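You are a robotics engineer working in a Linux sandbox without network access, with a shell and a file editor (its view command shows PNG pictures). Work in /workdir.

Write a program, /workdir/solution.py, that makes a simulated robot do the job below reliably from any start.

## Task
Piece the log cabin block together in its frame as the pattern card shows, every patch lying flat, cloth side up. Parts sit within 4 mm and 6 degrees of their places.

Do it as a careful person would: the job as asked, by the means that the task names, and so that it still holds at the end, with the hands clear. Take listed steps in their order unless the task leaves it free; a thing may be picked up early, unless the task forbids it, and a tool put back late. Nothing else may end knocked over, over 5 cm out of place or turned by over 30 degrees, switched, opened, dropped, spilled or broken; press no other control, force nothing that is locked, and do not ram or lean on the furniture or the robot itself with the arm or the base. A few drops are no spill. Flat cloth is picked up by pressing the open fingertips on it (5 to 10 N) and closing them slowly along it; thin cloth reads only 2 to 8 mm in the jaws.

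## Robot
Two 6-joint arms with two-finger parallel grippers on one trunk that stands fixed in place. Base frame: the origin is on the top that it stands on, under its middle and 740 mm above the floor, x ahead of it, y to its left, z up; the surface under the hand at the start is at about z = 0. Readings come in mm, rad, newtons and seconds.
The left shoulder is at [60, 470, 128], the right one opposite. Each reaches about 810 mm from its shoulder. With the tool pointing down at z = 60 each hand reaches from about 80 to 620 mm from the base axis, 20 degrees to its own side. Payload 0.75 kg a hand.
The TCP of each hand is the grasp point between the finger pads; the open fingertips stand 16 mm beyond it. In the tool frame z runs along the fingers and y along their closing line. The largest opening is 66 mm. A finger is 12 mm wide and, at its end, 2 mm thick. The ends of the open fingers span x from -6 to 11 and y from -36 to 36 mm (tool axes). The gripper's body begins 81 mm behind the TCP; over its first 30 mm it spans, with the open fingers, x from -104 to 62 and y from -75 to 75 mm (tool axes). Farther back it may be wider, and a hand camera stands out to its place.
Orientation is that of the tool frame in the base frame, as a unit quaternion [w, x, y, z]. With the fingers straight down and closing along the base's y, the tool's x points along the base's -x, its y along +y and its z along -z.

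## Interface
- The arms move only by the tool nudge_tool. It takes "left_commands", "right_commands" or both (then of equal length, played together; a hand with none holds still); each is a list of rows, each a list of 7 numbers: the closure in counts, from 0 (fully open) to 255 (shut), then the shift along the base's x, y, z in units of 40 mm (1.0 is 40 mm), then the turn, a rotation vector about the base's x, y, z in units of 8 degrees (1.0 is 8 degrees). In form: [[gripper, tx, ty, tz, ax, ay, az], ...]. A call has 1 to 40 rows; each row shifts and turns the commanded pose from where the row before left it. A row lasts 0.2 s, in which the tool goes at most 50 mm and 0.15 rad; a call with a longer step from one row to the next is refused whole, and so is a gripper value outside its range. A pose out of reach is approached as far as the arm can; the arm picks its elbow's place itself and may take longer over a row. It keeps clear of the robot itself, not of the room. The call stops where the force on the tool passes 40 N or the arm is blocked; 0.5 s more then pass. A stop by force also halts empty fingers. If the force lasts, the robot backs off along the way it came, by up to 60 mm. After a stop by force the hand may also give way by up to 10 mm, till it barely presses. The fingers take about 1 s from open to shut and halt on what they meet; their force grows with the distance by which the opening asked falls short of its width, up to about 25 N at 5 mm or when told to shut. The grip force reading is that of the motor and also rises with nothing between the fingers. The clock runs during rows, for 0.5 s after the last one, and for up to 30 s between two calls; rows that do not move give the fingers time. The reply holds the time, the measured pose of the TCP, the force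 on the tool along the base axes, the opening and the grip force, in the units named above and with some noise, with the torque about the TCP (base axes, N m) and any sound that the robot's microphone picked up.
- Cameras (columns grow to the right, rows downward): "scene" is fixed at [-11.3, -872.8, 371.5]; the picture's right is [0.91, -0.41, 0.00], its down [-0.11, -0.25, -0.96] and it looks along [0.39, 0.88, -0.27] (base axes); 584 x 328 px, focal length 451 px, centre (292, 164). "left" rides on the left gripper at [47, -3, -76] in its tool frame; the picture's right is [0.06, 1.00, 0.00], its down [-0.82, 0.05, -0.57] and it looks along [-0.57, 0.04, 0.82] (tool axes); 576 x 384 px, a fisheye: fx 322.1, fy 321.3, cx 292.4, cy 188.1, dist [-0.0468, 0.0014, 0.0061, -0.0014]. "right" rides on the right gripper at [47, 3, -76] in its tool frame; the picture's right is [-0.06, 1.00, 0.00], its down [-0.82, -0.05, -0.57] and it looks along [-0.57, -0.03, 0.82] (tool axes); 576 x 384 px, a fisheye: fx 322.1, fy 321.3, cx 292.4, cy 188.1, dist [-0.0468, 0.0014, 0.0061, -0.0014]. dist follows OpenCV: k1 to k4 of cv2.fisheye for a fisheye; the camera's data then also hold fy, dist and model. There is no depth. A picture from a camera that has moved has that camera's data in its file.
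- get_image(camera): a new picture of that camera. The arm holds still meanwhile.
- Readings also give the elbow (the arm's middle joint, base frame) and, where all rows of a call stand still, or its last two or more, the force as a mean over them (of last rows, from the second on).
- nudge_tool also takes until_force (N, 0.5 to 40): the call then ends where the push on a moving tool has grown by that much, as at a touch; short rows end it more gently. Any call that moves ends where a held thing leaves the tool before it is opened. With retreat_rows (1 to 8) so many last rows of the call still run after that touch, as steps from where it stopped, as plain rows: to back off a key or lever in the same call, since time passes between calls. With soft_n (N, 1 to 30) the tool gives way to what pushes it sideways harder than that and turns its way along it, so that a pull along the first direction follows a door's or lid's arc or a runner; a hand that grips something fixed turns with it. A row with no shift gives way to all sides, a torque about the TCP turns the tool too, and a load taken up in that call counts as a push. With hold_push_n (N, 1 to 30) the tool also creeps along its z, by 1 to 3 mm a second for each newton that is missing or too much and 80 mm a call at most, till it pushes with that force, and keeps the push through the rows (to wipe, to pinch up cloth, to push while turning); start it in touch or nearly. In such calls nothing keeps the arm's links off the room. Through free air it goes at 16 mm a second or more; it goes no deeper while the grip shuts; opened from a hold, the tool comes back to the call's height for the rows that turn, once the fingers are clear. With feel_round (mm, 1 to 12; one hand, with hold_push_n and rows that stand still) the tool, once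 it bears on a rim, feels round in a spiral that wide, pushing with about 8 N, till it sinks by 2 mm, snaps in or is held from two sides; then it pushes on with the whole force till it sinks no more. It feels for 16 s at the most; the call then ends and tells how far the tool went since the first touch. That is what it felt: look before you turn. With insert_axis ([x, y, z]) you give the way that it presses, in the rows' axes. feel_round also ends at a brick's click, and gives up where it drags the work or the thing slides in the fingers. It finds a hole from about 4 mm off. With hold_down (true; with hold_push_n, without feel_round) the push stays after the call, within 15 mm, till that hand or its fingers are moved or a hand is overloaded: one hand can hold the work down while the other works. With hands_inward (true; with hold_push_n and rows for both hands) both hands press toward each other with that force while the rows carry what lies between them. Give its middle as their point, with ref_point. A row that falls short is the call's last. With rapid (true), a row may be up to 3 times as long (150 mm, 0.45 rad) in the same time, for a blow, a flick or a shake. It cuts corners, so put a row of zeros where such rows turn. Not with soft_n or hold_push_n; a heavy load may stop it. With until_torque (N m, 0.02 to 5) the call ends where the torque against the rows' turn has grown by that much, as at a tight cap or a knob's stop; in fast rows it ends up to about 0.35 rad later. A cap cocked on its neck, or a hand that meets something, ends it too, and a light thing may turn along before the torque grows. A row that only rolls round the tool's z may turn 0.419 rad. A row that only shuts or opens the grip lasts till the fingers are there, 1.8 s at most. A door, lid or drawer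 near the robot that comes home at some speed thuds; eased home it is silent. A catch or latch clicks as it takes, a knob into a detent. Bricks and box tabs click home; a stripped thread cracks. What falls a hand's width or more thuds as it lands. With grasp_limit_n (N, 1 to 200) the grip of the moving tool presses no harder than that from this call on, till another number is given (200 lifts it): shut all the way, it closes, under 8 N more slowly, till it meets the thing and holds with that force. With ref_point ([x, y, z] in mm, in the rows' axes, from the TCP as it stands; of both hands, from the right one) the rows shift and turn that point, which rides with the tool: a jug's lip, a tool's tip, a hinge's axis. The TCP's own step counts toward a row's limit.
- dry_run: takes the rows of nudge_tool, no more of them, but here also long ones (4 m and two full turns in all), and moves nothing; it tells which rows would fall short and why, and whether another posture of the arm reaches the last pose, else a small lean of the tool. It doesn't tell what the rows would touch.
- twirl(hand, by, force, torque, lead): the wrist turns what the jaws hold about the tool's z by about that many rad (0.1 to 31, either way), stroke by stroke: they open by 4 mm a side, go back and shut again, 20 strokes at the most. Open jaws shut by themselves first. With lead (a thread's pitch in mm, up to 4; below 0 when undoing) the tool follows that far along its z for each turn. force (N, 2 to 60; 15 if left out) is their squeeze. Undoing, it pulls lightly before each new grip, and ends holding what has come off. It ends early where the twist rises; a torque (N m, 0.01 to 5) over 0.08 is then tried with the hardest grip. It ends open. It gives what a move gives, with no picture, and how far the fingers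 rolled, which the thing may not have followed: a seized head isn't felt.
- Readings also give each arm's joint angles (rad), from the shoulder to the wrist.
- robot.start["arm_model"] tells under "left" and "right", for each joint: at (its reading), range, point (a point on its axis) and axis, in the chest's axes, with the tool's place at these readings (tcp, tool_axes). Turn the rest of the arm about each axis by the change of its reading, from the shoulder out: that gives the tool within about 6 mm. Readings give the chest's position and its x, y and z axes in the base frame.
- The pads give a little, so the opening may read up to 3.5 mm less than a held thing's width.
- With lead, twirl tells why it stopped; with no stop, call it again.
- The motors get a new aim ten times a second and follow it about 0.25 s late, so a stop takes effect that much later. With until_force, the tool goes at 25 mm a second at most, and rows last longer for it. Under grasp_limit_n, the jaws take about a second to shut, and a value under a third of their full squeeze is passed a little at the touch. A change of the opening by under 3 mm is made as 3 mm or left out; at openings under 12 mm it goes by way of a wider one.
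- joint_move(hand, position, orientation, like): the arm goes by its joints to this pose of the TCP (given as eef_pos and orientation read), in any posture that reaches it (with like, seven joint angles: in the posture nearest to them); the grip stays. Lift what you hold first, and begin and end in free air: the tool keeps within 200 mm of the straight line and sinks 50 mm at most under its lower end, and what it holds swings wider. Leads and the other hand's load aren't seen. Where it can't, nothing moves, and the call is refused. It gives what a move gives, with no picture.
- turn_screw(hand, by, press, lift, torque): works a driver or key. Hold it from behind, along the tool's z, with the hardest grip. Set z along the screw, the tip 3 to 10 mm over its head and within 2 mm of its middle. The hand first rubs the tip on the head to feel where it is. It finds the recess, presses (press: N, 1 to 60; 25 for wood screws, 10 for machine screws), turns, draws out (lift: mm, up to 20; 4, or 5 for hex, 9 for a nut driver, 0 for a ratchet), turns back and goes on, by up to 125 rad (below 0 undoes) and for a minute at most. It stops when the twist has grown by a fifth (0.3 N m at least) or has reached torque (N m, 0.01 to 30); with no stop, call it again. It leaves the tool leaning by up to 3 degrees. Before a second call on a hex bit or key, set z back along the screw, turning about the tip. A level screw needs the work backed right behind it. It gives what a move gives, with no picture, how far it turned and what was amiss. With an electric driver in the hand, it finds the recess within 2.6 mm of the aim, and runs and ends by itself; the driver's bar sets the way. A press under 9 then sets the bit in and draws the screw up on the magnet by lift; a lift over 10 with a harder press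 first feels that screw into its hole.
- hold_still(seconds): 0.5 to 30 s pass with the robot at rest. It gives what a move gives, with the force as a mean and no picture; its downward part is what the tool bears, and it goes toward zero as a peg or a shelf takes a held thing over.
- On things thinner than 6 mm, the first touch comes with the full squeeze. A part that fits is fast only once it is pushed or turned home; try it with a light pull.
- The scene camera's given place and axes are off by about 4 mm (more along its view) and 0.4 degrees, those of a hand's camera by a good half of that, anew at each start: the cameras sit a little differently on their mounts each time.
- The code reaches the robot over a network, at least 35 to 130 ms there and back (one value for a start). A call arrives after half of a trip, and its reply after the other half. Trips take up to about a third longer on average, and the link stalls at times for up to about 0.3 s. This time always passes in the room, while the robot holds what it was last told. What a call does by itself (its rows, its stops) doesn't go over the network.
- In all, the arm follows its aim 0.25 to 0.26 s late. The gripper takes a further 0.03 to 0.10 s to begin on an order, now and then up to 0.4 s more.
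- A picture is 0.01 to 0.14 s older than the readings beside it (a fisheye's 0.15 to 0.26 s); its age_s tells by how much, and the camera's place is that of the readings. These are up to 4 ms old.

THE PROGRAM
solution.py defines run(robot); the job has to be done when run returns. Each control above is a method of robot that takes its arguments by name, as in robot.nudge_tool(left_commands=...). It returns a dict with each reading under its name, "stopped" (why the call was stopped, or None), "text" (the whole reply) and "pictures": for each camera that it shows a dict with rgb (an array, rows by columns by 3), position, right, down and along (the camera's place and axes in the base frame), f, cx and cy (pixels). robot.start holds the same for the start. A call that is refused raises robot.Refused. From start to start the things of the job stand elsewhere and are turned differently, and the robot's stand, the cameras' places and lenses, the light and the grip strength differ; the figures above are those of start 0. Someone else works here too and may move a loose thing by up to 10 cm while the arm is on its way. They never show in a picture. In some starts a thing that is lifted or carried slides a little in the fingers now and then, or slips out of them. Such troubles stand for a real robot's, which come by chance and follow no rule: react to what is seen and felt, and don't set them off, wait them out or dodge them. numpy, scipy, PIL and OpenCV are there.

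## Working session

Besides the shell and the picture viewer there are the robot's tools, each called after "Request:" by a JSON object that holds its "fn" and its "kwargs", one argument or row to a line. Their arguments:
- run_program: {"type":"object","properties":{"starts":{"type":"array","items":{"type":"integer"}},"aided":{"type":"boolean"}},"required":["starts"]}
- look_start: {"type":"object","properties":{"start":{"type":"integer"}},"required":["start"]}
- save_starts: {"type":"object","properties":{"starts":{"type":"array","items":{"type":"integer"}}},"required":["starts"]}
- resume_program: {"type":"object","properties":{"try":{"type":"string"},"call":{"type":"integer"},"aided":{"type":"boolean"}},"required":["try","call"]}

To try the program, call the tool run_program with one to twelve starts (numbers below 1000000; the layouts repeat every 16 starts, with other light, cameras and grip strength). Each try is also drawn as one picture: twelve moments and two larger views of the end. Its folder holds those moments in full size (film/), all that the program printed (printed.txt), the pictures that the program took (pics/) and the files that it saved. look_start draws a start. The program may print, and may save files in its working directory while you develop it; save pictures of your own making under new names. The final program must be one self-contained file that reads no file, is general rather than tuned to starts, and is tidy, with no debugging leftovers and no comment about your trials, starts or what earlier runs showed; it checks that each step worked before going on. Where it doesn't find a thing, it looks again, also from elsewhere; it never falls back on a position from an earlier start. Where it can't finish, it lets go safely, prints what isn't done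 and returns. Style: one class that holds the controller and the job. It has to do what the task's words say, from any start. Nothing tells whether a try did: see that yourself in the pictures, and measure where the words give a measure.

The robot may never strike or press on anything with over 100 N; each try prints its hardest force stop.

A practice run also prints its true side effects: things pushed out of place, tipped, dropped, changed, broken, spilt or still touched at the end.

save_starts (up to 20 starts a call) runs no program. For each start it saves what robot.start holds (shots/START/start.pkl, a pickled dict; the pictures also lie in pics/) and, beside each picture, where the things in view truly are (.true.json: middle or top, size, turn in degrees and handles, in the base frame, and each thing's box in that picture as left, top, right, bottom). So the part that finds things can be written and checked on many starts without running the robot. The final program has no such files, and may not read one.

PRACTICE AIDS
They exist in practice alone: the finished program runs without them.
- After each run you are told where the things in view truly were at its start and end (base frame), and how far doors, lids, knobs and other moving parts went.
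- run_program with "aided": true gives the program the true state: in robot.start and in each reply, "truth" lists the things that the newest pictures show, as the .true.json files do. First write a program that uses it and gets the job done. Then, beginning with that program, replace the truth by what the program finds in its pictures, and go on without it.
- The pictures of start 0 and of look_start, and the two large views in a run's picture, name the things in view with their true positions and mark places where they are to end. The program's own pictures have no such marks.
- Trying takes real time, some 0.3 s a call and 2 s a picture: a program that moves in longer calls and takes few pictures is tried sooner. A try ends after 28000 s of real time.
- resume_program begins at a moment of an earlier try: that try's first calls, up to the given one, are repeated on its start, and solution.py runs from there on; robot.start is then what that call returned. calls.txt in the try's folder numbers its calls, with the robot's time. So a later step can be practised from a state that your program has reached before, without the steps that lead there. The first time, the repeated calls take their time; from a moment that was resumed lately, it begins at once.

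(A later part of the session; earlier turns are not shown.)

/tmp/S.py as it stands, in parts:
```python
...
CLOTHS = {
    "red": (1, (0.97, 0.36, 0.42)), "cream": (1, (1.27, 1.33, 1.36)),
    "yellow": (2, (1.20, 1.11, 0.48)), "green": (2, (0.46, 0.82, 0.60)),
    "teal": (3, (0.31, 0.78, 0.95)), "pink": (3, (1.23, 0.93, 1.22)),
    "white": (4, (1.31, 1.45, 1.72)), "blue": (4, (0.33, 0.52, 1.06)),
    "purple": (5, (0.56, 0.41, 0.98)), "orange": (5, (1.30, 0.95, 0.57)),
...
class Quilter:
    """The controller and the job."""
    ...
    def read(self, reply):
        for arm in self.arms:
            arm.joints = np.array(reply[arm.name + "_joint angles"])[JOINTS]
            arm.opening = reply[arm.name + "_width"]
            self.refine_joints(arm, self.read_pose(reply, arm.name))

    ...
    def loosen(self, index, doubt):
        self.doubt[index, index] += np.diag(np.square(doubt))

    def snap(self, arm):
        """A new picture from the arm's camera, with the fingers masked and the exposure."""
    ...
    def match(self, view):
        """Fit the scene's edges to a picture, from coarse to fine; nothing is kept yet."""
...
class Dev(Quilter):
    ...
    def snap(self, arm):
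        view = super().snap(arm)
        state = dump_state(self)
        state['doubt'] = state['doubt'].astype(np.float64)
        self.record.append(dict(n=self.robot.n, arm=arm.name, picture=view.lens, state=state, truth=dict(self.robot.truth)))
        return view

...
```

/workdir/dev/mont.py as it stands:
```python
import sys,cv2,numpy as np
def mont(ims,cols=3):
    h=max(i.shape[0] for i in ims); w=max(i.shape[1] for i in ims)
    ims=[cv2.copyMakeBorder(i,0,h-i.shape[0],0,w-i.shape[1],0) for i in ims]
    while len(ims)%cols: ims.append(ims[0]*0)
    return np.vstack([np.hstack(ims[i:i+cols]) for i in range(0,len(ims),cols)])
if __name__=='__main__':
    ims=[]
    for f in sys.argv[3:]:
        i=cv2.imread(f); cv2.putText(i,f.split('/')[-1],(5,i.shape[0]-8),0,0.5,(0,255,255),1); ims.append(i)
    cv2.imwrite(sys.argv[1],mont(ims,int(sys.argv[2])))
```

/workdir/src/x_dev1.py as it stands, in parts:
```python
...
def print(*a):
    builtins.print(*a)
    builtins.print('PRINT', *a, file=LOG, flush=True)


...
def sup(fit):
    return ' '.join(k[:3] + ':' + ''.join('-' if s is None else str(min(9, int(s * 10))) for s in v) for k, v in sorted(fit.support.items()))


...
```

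```bash
cd /workdir/dev; cat rp.py rq.py fake.py; ls ../runs/010_start0 ../runs/010_start0/pics | head -30; du -sh ../runs/*; df -h /workdir | tail -1
```

```text
"""replay recorded pictures against the current source"""
import sys,pickle,copy,types,numpy as np,cv2,glob
from mont import mont
def source(extra=()):
    import os
    parts=[p for p in ['a_head','b_arm','c_see','d_find','e_job','f_main','x_dev1'] if os.path.exists(f'/workdir/src/{p}.py')]+list(extra)
    m=types.ModuleType('S'); src=''.join(open(f'/workdir/src/{p}.py').read() for p in parts); open('/tmp/S.py','w').write(src); exec(compile(src,'/tmp/S.py','exec'),m.__dict__); m.time=types.SimpleNamespace(sleep=lambda t:None); return m
S=source()
def load(run): return pickle.load(open(f'/workdir/runs/{run}/log.pkl','rb'))
class One:
    def __init__(s,e): s.e=e
    def get_image(s,camera): return {'pictures':{camera:s.e['picture']}}
def restore(e,after=False):
    q=S.Quilter.__new__(S.Quilter); q.__dict__.update(copy.deepcopy(e['state'])); q.robot=One(e)
    for p in q.patches: p.colour=np.array(S.CLOTHS[p.name][1])
    arm=[a for a in q.arms if a.name==e['arm']][0]
    if after and 'after' in e:
        arm.errors=e['after']['errors'].copy()
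        for b in [q.frame,*q.patches]: b.pose=e['after']['poses'][b.name]
    return q,q.snap(arm)
def draw(q,view,fit,scale=1,gamma=0.8):
    im=(255*(view.lens['rgb'][...,::-1]/255)**gamma).astype(np.uint8); im=cv2.resize(im,None,fx=scale,fy=scale,interpolation=cv2.INTER_CUBIC)
    if hasattr(fit,'outline'):
        o=fit.outline; u=o.pixels[:,2]+o.normals*fit.moved[:,None]
        for p,t,s in zip(u,fit.trust,fit.seen):
            if s: cv2.circle(im,tuple(((p+.5)*scale-.5).round().astype(int).tolist()),1,(0,255,0) if t>0.5 else (0,0,255),-1)
    return im
if __name__=='__main__':
    L=load(sys.argv[1]); ims=[]; sc=float(sys.argv[2])
    for n in map(int,sys.argv[3:]):
        e=[e for e in L if e['n']==n][0]; q,v=restore(e); fit=q.match(v); im=draw(q,v,fit,sc); cv2.putText(im,str(n),(5,im.shape[0]-8),0,0.6,(0,255,255),1); ims.append(im)
        print(n,{k:np.round(x,2) for k,x in fit.support.items()})
    cv2.imwrite('/workdir/pics/a.png',mont(ims,2 if sc>1.2 else 3))
from rp import *
ims=[]; sc=float(sys.argv[1])
for a in sys.argv[2:]:
    run,ns=a.split(':'); L=load(run)
    for n in map(int,ns.split(',')):
        e=[e for e in L if e['n']==n][0]; q,v=restore(e); fit=q.match(v); im=draw(q,v,fit,sc); cv2.putText(im,f'{run} {n}',(5,im.shape[0]-8),0,0.6,(0,255,255),1); ims.append(im)
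        print(run,n,' '.join('%s:%.1f/%.1f'%(k[:3],*x) for k,x in sorted(fit.support.items())))
cv2.imwrite('/workdir/pics/a.png',mont(ims,2 if sc>1.2 else 3))
"""kinematic stand-in robot for catching coding errors: perfect tracking, pictures are plain."""
import sys,pickle,numpy as np
sys.path.insert(0,'/workdir')
import solution as S
from scipy.spatial.transform import Rotation as Ro
import cv2
class Fake:
    def __init__(s,n):
        s.start=pickle.load(open(f'/workdir/runs/004_start{n}/log.pkl','rb'))[0][2]; s.q=S.Dev(s); s.q.use_truth(); s.q.truth_patches(); s.t=0
        s.state={a.name:a for a in s.q.arms}; s.cmd={a.name:a.aim for a in s.q.arms}
    def reply(s):
        r={'t':s.t,'stopped':None,'text':''}
        for n,a in s.state.items():
            p,R=s.q.tool(a); j=np.zeros(7); j[S.JOINTS]=a.joints
            r.update({n+'_eef_pos':p,n+'_orientation':np.roll(Ro.from_matrix(R).as_quat(),1),n+'_joint angles':j,n+'_width':a.opening})
        return r
    def nudge_tool(s,**kw):
        (k,rows),=kw.items(); n=k.split('_')[0]; a=s.state[n]; assert len(rows)<=40
        for r in rows:
            d=np.array(r[1:])*np.repeat([40,np.radians(8)],3); assert np.linalg.norm(d[:3])<50 and np.linalg.norm(d[3:])<0.15
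            s.cmd[n]=S.shifted(s.cmd[n],d); s.t+=0.2
        s.t+=0.5; lim=a.limits; a.limits=lim*2+[-1,1]; a.links=a.links; j=S.joints_for(a,s.cmd[n]); a.limits=lim
        if j is not None: a.joints=j+S.GIVE*S.gravity_load(a,j)
        w=65.9*(1-r[0]/255)
        if w<20 and not a.load:
            tip=S.carry(s.q.tool(a),S.TIP); p=min(s.q.patches,key=lambda p:np.linalg.norm(p.pose[0]-tip)); p.pose=S.compose(S.invert(s.q.tool(a)),p.pose); p.holder=a; a.load=p
        if w>28 and a.load:
            p=a.load; x=S.compose(s.q.tool(a),p.pose); p.holder=a.load=None; p.pose=S.lying(*x[0][:2],S.yaw_of(x[1]),s.q.heights(x[0][None],p)[0])
        a.opening=26 if a.load else w
        return s.reply()
    def get_image(s,camera):
        a=s.state[camera]; pic=dict(s.start['pictures'][camera]); cam=S.camera_pose(a,a.joints,a.errors)
        px=np.indices((192,288))[::-1].reshape(2,-1).T*2.+0.5; B=s.q.boxes(); f,top,_=S.cast(cam[0],S.rays(pic,cam,px),B)
        im=(np.array([b.colour for b in B])[f]*np.where(top,1,.5)[:,None]*[190,170,135]).reshape(192,288,3); im=cv2.resize(im.astype(np.float32),(576,384))
        im[cv2.erode(s.q.finger_mask(a,pic),np.ones((11,11),np.uint8))>0]=35
        pic.update(rgb=im.clip(0,255).astype(np.uint8),position=cam[0],right=cam[1][:,0],down=cam[1][:,1],along=cam[1][:,2]); return {'pictures':{camera:pic},'stopped':None}
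if __name__=='__main__':
    S.NUM=int(sys.argv[2]); S.time.sleep=lambda t:None; S.run(Fake(int(sys.argv[1])))
../runs/010_start0:
calls.txt
film
film.png
log.pkl
pics
printed.txt
say.txt
solution.py

../runs/010_start0/pics:
000_left.json
000_left.png
000_right.json
000_right.png
000_scene.json
000_scene.png
004_left.json
004_left.png
006_left.json
006_left.png
009_left.json
009_left.png
012_left.json
012_left.png
015_left.json
015_left.png
019_right.json
019_right.png
022_right.json
984K	../runs/002_start1
18M	../runs/003_start0
59M	../runs/004_start0
60M	../runs/004_start1
60M	../runs/004_start5
59M	../runs/004_start9
7.5M	../runs/005_start0
7.0M	../runs/006_start0
7.3M	../runs/006_start3
32M	../runs/007_start0
29M	../runs/008_start2
29M	../runs/008_start4
29M	../runs/008_start5
87M	../runs/008_start7
25M	../runs/009_start17
23M	../runs/009_start19
23M	../runs/009_start22
24M	../runs/009_start24
24M	../runs/009_start25
24M	../runs/009_start26
23M	../runs/009_start27
24M	../runs/009_start28
24M	../runs/009_start29
24M	../runs/009_start30
24M	../runs/009_start31
471M	../runs/010_start0
112M	../runs/010_start4
94M	../runs/010_start7
/dev/vda        252G  2.9G   79G   4% /
```

```bash
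cd /workdir/dev; cat > rp.py <<'EOF'
"""replay recorded pictures against the current source"""
import sys,pickle,copy,types,numpy as np,cv2,glob,functools
from mont import mont
def source(extra=()):
    import os
    parts=['a_head','b_arm','c_see','d_find','e_job','f_main','x_dev1']+list(extra)
    m=types.ModuleType('S'); src=''.join(open(f'/workdir/src/{p}.py').read() for p in parts); open('/tmp/S.py','w').write(src); exec(compile(src,'/tmp/S.py','exec'),m.__dict__); m.time=types.SimpleNamespace(sleep=lambda t:None,process_time=lambda:0); return m
S=source()
@functools.lru_cache(2)
def load(run):
    if '_' not in run: run='%03d_start%s'%(int(run.split('.')[0]),run.split('.')[1])
    return pickle.load(open(f'/workdir/runs/{run}/log.pkl','rb'))
def entry(run,n): return [e for e in load(run) if e['n']==n][0]
class One:
    def __init__(s,e): s.e=e
    def get_image(s,camera):
        p=dict(s.e['picture']); p['rgb']=cv2.imdecode(p['rgb'],1); return {'pictures':{camera:p}}
def restore(e,after=False):
    q=S.Quilter.__new__(S.Quilter); q.__dict__.update(copy.deepcopy(e['state'])); q.robot=One(e)
    for p in q.patches: p.colour=np.array(S.CLOTHS[p.name][1])
    q.P={p.name:p for p in q.patches}
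    arm=[a for a in q.arms if a.name==e['arm']][0]
    if after and 'after' in e:
        for a,x in zip(q.arms,e['after']['errors']): a.errors=x.copy()
        for b in [q.frame,*q.patches]: b.pose=e['after']['poses'][b.name]
    return q,q.snap(arm)
def draw(q,view,fit,scale=1,gamma=0.8):
    im=(255*(view.lens['rgb'][...,::-1]/255)**gamma).astype(np.uint8); im=cv2.resize(im,None,fx=scale,fy=scale,interpolation=cv2.INTER_CUBIC)
    if hasattr(fit,'outline'):
        o=fit.outline; u=o.pixels[:,2]+o.normals*fit.moved[:,None]
        for p,t,s in zip(u,fit.trust,fit.seen):
            if s: cv2.circle(im,tuple(((p+.5)*scale-.5).round().astype(int).tolist()),1,(0,255,0) if t>0.5 else (0,0,255),-1)
    return im
EOF
cat > rq.py <<'EOF'
from rp import *
ims=[]; sc=float(sys.argv[1])
for a in sys.argv[2:]:
    run,ns=a.split(':')
    for n in map(int,ns.split(',')):
        e=entry(run,n); q,v=restore(e)
        for p in q.patches:
            if p.holder: q.loosen(p,2*S.HELD)
        fit=q.match(v); im=draw(q,v,fit,sc); cv2.putText(im,f'{run} {n}',(5,im.shape[0]-8),0,0.6,(0,255,255),1); ims.append(im)
        print(run,n,S.sup(fit))
cv2.imwrite('/workdir/pics/a.png',mont(ims,2 if sc>1.2 else 3))
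EOF
python3 rq.py 1.5 10.0:71,79,81; grep -n 'bro' ../runs/010_start0/say.txt | grep -v sight | grep 'FOUND\|MEAS\|PRINT' | head -20 | cut -c1-250; sed -n 92,101p ../runs/010_start0/say.txt
```

```text
10.0 71 bro:889- gre:9879 ora:-8-- tea:987-
10.0 79 bla:77-9 fra:8888 gre:9999 ora:8888 tea:9899 whi:9759
10.0 81 bla:76-8 cre:--9- fra:8888 ora:8899 whi:999-
67:[102 #43] FOUND brown est [ 269.9 -357.9    9.1] yaw 177.0 tilt 0.2 | true [269.0, -359.0, 9.0] 177.0 tilt 0 err [0.9 1.1 0.1]
100:PRINT the brown patch slipped out of the fingers
281:[328 #141] FOUND brown est [ 572.9 -103.    46.4] yaw 88.6 tilt 24.7 | true [288.0, -364.0, 9.0] -177.0 tilt 180 err [284.9 261.   37.4]
289:[349 #148] MEASURED brown unknown {'name': 'brown patch strip', 'centre': [288.0, -364.0, 9.0], 'size': [167.0, 27.0, 18.0], 'yaw': -177.0, 'tilt': 180, 'foot_top_z': [0.0, 18.0]}
290:PRINT the brown patch is not where it should be
470:[504 #210] FOUND brown est [572.5 -99.5  46.7] yaw 88.6 tilt 24.5 | true [288.0, -364.0, 9.0] -177.0 tilt 180 err [284.5 264.5  37.7]
478:[525 #217] MEASURED brown unknown {'name': 'brown patch strip', 'centre': [288.0, -364.0, 9.0], 'size': [167.0, 27.0, 18.0], 'yaw': -177.0, 'tilt': 180, 'foot_top_z': [0.0, 18.0]}
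479:PRINT the brown patch is not where it should be
667:[692 #283] FOUND brown est [ 572.  -102.    47.1] yaw 88.6 tilt 24.3 | true [288.0, -364.0, 9.0] -177.0 tilt 180 err [284.  262.   38.1]
675:[713 #290] MEASURED brown unknown {'name': 'brown patch strip', 'centre': [288.0, -364.0, 9.0], 'size': [167.0, 27.0, 18.0], 'yaw': -177.0, 'tilt': 180, 'foot_top_z': [0.0, 18.0]}
676:PRINT the brown patch is not where it should be
689:[723 #294] FOUND brown est [397.   95.7  28.5] yaw 4.0 tilt 21.1 off [25.   5.6] | true [288.0, -364.0, 9.0] -177.0 tilt 180 err [109.  459.7  19.5]
698:[748 #302] MEASURED brown unknown {'name': 'brown patch strip', 'centre': [288.0, -364.0, 9.0], 'size': [167.0, 27.0, 18.0], 'yaw': -177.0, 'tilt': 180, 'foot_top_z': [0.0, 18.0]}
699:PRINT the brown patch is not where it should be
890:[912 #371] FOUND brown est [572.3 -97.8  47.1] yaw 88.7 tilt 24.7 | true [288.0, -364.0, 9.0] -177.0 tilt 180 err [284.3 266.2  38.1]
898:[932 #378] MEASURED brown unknown {'name': 'brown patch strip', 'centre': [288.0, -364.0, 9.0], 'size': [167.0, 27.0, 18.0], 'yaw': -177.0, 'tilt': 180, 'foot_top_z': [0.0, 18.0]}
899:PRINT the brown patch is not where it should be
912:[941 #382] FOUND brown est [398.   94.4  30.3] yaw 4.2 tilt 20.8 off [25.6  4.6] | true [288.0, -364.0, 9.0] -177.0 tilt 180 err [110.  458.4  21.3]
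921:[964 #390] MEASURED brown unknown {'name': 'brown patch strip', 'centre': [288.0, -364.0, 9.0], 'size': [167.0, 27.0, 18.0], 'yaw': -177.0, 'tilt': 180, 'foot_top_z': [0.0, 18.0]}
922:PRINT the brown patch is not where it should be
[144 #67]   travel l [301. 470. 259.] err [1.3 0.2 1. ] [-1.  3.  3.]
[146 #68]   travel r [ 202. -359.  149.] err [-0.2  1.   0.4] [ 0.  3. -3.]
[146 #69] match r dcam [0.9 0.1 0.4] [-2. -1. -0.] bro:8893 fra:8697 gre:9989 ora:88-8 tea:98-9 whi:9999
[149 #70]   travel r [ 274. -358.   55.] err [ 0.7 -0.1  1.2] [  1. -10.   5.]
[149 #71] match r dcam [ 0.5 -0.4  0. ] [-0. -1. -1.] bro:889- gre:9889 ora:-8-- tea:987-
[150 #72]   settle True (0.6 1.3 -0.3|1)
[153 #74]   settle True (0.9 -0.1 0.9|2) (0.2 0.1 -0.1|1)
STOP stopped in row 6 (right hand): the held thing left the tool; the commanded pose is now the measured one
PRINT the brown patch slipped out of the fingers
[160 #78]   travel r [ 271. -274.  233.] err [1.6 2.1 4.4] [ -2. -15.   2.]
```

View /workdir/pics/a.png

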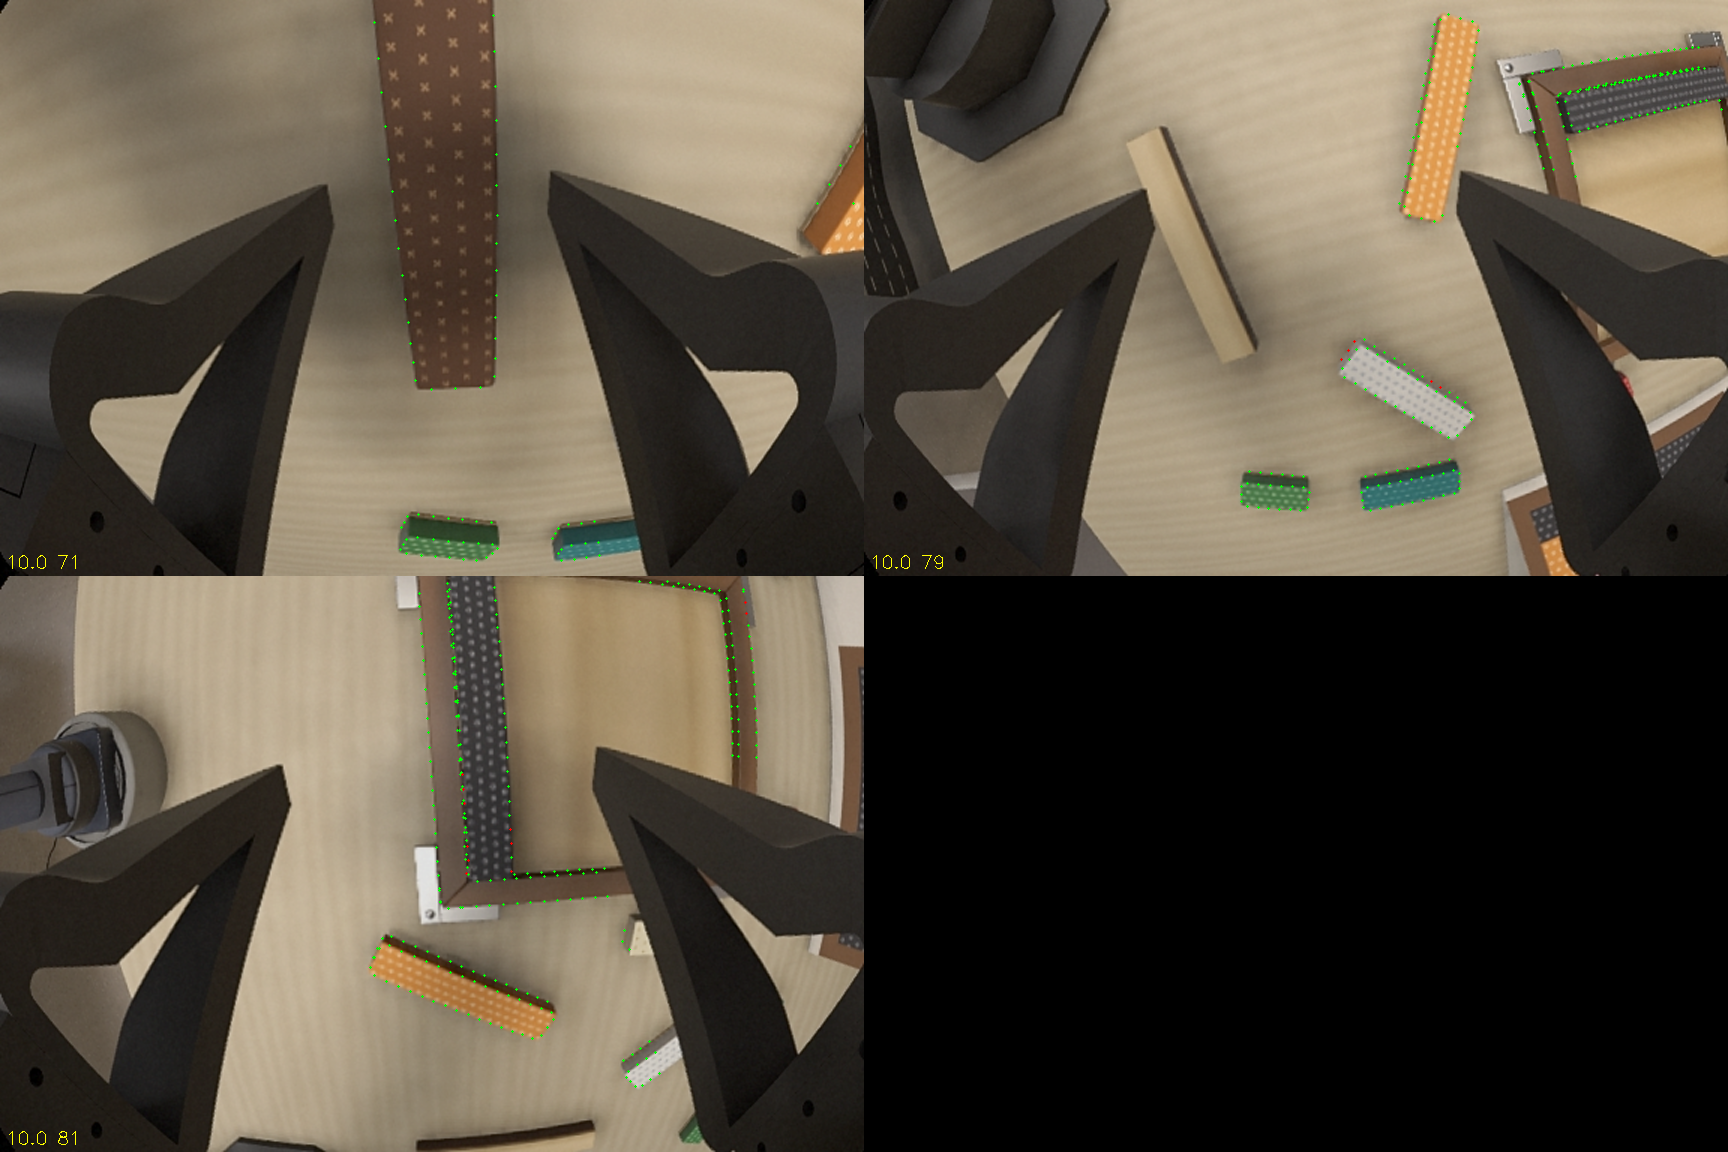

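```bash
cd /workdir; grep -n -B14 -A3 -m1 'no free way' runs/010_start7/say.txt | cut -c1-220; echo; grep -B12 -A8 'not seen in the fingers' runs/010_start4/say.txt | cut -c1-220; echo;  grep -B16 -A8 'should be' runs/010_start4/say.txt | cut -c1-220; echo; grep -B16 -A8 'should be' runs/010_start7/say.txt | cut -c1-220
```

```text
93-[146 #68] MEASURED black est [279.1  -0.3  17.2] yaw -90.7 tilt 0.1 off [-1.1  0.8] | true [275.0, 5.0, 17.0] -90.0 tilt 0 err [ 4.1 -5.3  0.2]
94-[146 #68] ==== brown right cost 3.0 final False lean 0 [ 4.   0.  16.7] 46 [164.  18.   9.] 1.1s
95-[152 #69]   travel l [302. 470. 258.] err [ 2.5 -0.1  0.3] [ 3. -5. -3.]
96-[155 #70]   travel r [ 150. -324.  160.] err [-0.2  1.4  2.1] [ 2.  4. -2.]
97-[155 #71] match r dcam [ 0.4  0.8 -0. ] [-0. -1. -2.] bro:9999 cre:9999 fra:7988 gre:--99 ora:88-9 tea:8798 whi:999-
98-[158 #72]   travel r [ 195. -310.   53.] err [ 1.2  0.9 -0.1] [ 9. -4.  0.]
99-[158 #73] match r dcam [-1.  -0.7 -0.5] [ 3. -1.  1.] bro:99-9 cre:--9- fra:8--8 ora:9--8 tea:9798
100-[159 #74]   settle True (1.0 1.3 1.2|2)
101-[161 #75]   settle True (0.7 -0.2 -0.3|0)
102-[168 #78]   travel r [162.  22.  78.] err [-1.8 -0.9 -1.6] [-1.  3.  2.]
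103-[170 #79]   settle True (-0.7 0.3 -0.6|2)
104-[171 #80]   settle True (1.0 0.1 0.2|-4)
105-[174 #84] match r dcam [-0.6  0.4 -0.1] [ 0.  0. -0.] bei:98-- bla:89-- bro:69-9 fra:--98 pin:-8--
106-[174 #84] MEASURED brown est [165.3  17.3  10.3] yaw 90.2 tilt 0.3 | true [161.0, 22.0, 9.0] -89.0 tilt 0 err [ 4.3 -4.7  1.3]
107:PRINT the right arm finds no free way
108-[174 #85] match r dcam [-0.1  0.2  0. ] [-0. -0. -0.] bei:98-- bla:88-- bro:69-9 fra:--98 pin:-9--
109-[174 #85] MEASURED brown est [165.2  17.3  10.5] yaw 90.2 tilt 0.3 | true [161.0, 22.0, 9.0] -89.0 tilt 0 err [ 4.2 -4.7  1.5]
110-PRINT the right arm finds no free way

[206 #104] MEASURED brown est [371.8  92.3  17.1] yaw 0.2 tilt 0.1 off [0.8 1.4] | true [374.0, 89.0, 17.0] -180.0 tilt 0 err [-2.2  3.3  0.1]
[206 #104] ==== beige left cost 1.4 final True lean -15 [ 7.93  0.   15.65] 46 [441.  -7.  17.] 0.3s
[210 #105]   travel l [241. 358. 148.] err [ 2.7 -1.8  0.3] [ 2. -2. -4.]
[210 #106] match l dcam [ 0.3 -0.1 -0.1] [ 0. -2.  1.] bei:88-6 bla:8--- blu:8987 fra:6887 pin:999- whi:89--
[214 #107]   travel l [198. 296.  54.] err [-1.3 -0.3  1.5] [-4. -2.  1.]
[214 #108] match l dcam [-0.1 -0.   0.5] [-0. -0. -0.] bei:78-- blu:879-
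[215 #109]   settle True (-0.4 -0.5 0.0|-1)
[216 #110]   settle True (0.3 -0.3 -0.3|-2)
[227 #113]   travel l [441.   1.  77.] err [ 1.5 -0.5 -1.9] [-5. -1.  0.]
[227 #114] match l dcam [-0.5  0.1 -0.5] [ 2. -0.  1.] bei:87-0 bla:86-- bro:8--- fra:7287
[227 #114] match l dcam [-0.5  0.1 -0.5] [ 2. -0.  1.] bei:87-0 bla:86-- bro:8--- fra:7267
[227 #114] match l dcam [-0.5  0.1 -0.5] [ 2. -0.  1.] bei:87-0 bla:86-- bro:8--- fra:7267
PRINT the beige patch is not seen in the fingers
[236 #115]   travel l [177.   0.  80.] err [0.3 1.2 1.3] [ 4.  1. -0.]
[238 #116]   settle True (-0.2 -0.8 -1.3|5)
[238 #117]   settle True (0.1 0.1 0.2|1)
[242 #121] match l dcam [-0.4 -0.4 -1. ] [-0.  1.  1.] bei:88-- bla:88-- bro:7--- fra:8188 whi:8--9
[248 #122]   travel l [161.  -4. 177.] err [-0.6  1.2  1.2] [-4. -1.  3.]
[248 #123] match l dcam [-0.5 -0.2  0.3] [-0. -1.  1.] bei:88-- bla:787- bro:8-8- fra:8848 tea:987- whi:8998
[248 #123] MEASURED beige est [176.    6.8   9. ] yaw -90.0 tilt 0.0 | true [179.0, 5.0, 9.0] 90.0 tilt 0 err [-3.   1.8 -0. ]
[248 #123] ==== beige right cost 0.8 final True lean -10 [ 6.67  0.   16.11] 46 [441.  -7.  17.] 0.5s

[794 #461] match l dcam [-0.3  0.5  0.7] [ 0.  0. -0.] bei:89-9 bla:858- blu:7889 bro:626- cre:9896 fra:8066 gre:8807 ora:88-9 pin:7898 pur:885- red:8887 tea:7888 whi:8989 yel:8888
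[794 #461] DRAG green [367.51  35.81  26.01] [ 3.37 -0.43]
[796 #462]   travel l [371.  33.  77.] err [1.4 0.2 0.8] [2. 3. 9.]
[796 #463] match l dcam [-0.1 -0.1  0.4] [ 2.  2. -0.] bei:8889 bla:88-- blu:66-8 bro:5--- cre:8-97 fra:9408 gre:7702 ora:88-9 pin:898- pur:88-- red:7480 tea:08-8 whi:7989 yel:8858
[800 #465]   settle True (0.6 -0.6 0.9|-3)
[801 #466]   glide [ 0.5 -0.4  3. ] [-5. -2. -2.] [-0.7, 1.2, 9.0]
[802 #467]   glide [-1.4 -1.9  3.3] [-3. -1. -4.] [-4.3, 5.3, 2.8]
[803 #468]   glide [-0.1  0.5  1.5] [ 0.  0. -1.] [0.3, 0.2, -1.5]
[804 #470] match l dcam [-0.  -0.2 -0.2] [ 0. -0. -1.] bei:8889 bla:88-- blu:65-8 bro:5--- cre:8-97 fra:95-8 gre:7723 ora:88-9 pin:898- pur:88-- red:8580 tea:08-8 whi:8989 yel:885-
[810 #471]   travel l [367.  13. 114.] err [ 0.3  0.4 -0.8] [-2. -2. -2.]
[810 #472] match l dcam [-0.3  0.3 -0. ] [ 0.  0. -0.] bei:887- bla:88-- blu:6788 bro:6--- cre:6397 fra:76-8 gre:1701 pin:7-8- pur:88-- red:8600 tea:4839 whi:7988 yel:8558
[822 #474]   travel l [399.  24. 112.] err [-0.2 -1.2 -1.2] [-4.  3.  0.]
[822 #475] match l dcam [-0.7  0.7 -0. ] [-2.  0.  2.] bei:7869 bla:587- blu:7770 bro:6-98 cre:66-6 fra:7788 gre:5520 ora:88-3 pin:798- pur:878- red:7372 tea:58-8 whi:8888 yel:8757
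[828 #476]   travel l [359.  72. 108.] err [-0.4  1.5  0.8] [-2.  1. -1.]
[828 #477] match l dcam [-0.1 -0.   0.3] [ 2.  2. -1.] bei:89-9 bla:88-- blu:5509 bro:51-- cre:8496 fra:9357 gre:8722 ora:88-8 pin:798- pur:868- red:0884 tea:08-8 whi:8989 yel:887-
[828 #477] MEASURED green unknown {'name': 'green patch strip', 'centre': [375.0, 31.0, 17.0], 'size': [55.0, 27.0, 18.0], 'yaw': -179.0, 'tilt': 0, 'foot_top_z': [8.0, 26.0]}
PRINT the green patch is not where it should be
[830 #478]   travel l [332. 115. 207.] err [-0.3 -2.   0.4] [-6. -3.  2.]
[830 #479]   sight 18.0 
[830 #479]   sight 26.0 gre 0.01[372.  34.]
[830 #479]   sight 35.0 gre 0.02[367.  40.]
[830 #479]   sight 44.0 gre 0.01[367.  43.]
[830 #479] match l dcam [ 0.2 -0.1  0.5] [1. 1. 1.] bei:8989 bla:888- blu:7709 bro:769- cre:8797 fra:6557 gre:7688 ora:88-8 pin:788- pur:868- red:-783 tea:5998 whi:8989 yel:888-
[830 #479] FOUND green est [368.8  39.6  31.1] yaw -0.9 tilt 4.8 off [-2.6  4.4] | true [375.0, 31.0, 17.0] -179.0 tilt 0 err [-6.2  8.6 14.1]
[830 #480] match l dcam [ 0.2 -0.   0.1] [1. 1. 0.] bei:8989 bla:888- blu:8809 bro:879- cre:8797 fra:7577 gre:8758 ora:88-8 pin:798- pur:868- red:-883 tea:3998 whi:8989 yel:888-

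[687 #391] ==== cream no plan
[687 #391] DRAG cream [363.36 -30.63  23.42] [ 3.16 -1.96]
[690 #392]   travel r [363. -26.  74.] err [-0.   0.5  0.1] [ 4.  1. -2.]
[690 #393] match r dcam [0.  0.2 0.1] [-1.  1. -2.] bei:88-- bla:86-- blu:8879 bro:8--- cre:5684 fra:-888 gre:8858 ora:-7-8 pin:7686 pur:8788 red:-98- tea:6778 whi:8986 yel:8687
[694 #395]   settle True (-0.1 0.3 0.3|8)
[695 #396]   glide [0.2 1.  5.7] [ 1. -4. -1.] [-0.7, -0.1, 12.3]
[696 #397]   glide [-3.6  3.5  5.7] [ 1. -4. -1.] [-2.5, -2.1, 10.3]
[697 #398]   glide [1.7 1.7 0. ] [-1. -2.  0.] [0.2, 0.0, -1.4]
[698 #400] match r dcam [-0.3  0.2 -0. ] [0. 0. 0.] bei:88-- bla:87-- blu:8879 bro:8--- cre:5584 fra:-888 gre:8858 ora:-7-- pin:6-86 pur:888- red:-98- tea:6778 whi:8987 yel:8688
[704 #401]   travel r [374. -18.  92.] err [-0.6  0.1 -0. ] [ 7. -5.  2.]
[704 #402] match r dcam [-0.  -0.4  0.1] [ 1.  1. -0.] bei:889- bla:87-8 blu:89-- bro:899- cre:4534 fra:8888 gre:8618 ora:8778 pin:7826 pur:86-7 tea:586- whi:58-7 yel:8558
[715 #404]   travel r [335.  -8.  89.] err [-1.1  1.3  0.4] [3. 3. 2.]
[715 #405] match r dcam [0.2 0.3 0.1] [-1.  3. -1.] bei:889- bla:88-- blu:69-- bro:8-9- cre:0834 fra:6888 gre:00-8 ora:87-9 pin:7883 pur:86-- tea:5764 whi:89-7 yel:846-
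[722 #406]   travel r [365. -61.  89.] err [1.4 0.4 0.5] [ 4. -2. -9.]
[722 #407] match r dcam [-0.5 -0.2 -0.3] [0. 1. 0.] bei:8858 bla:8796 blu:8879 bro:8-8- cre:3645 fra:5878 gre:9868 ora:7768 pin:7886 pur:8788 red:8989 tea:6888 whi:8998 yel:8688
[722 #407] MEASURED cream unknown {'name': 'cream patch square', 'centre': [361.0, -24.0, 17.0], 'size': [27.0, 27.0, 18.0], 'yaw': 90.0, 'tilt': 0, 'foot_top_z': [8.0, 26.0]}
PRINT the cream patch is not where it should be
[727 #408]   travel r [347. -27. 231.] err [0.1 0.4 2.3] [ 4. -8.  1.]
[727 #409]   sight 18.0 cre 0.80[ 504. -114.]
[727 #409]   sight 26.0 cre 0.16[361. -29.]
[727 #409]   sight 35.0 cre 0.16[361. -32.]
[727 #409]   sight 44.0 cre 0.16[361. -32.]
[727 #409] match r dcam [-1.1 -0.7 -0.2] [ 0. -2. -2.] bei:9889 bla:8888 blu:8839 bro:9999 cre:9836 fra:7788 gre:8601 ora:8779 pin:5891 pur:8789 red:9988 tea:3808 whi:7998 yel:6668
[727 #409] FOUND cream est [364.  -30.3  16.6] yaw -0.6 tilt 3.9 off [-0.1 -0.4] | true [361.0, -24.0, 17.0] 90.0 tilt 0 err [ 3.  -6.3 -0.4]
[727 #410] match r dcam [-0.2 -0.1  0. ] [ 0. -1.  1.] bei:9889 bla:8888 blu:8839 bro:9999 cre:7836 fra:7788 gre:8601 ora:8789 pin:5892 pur:8788 red:9988 tea:2808 whi:7998 yel:6668
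```

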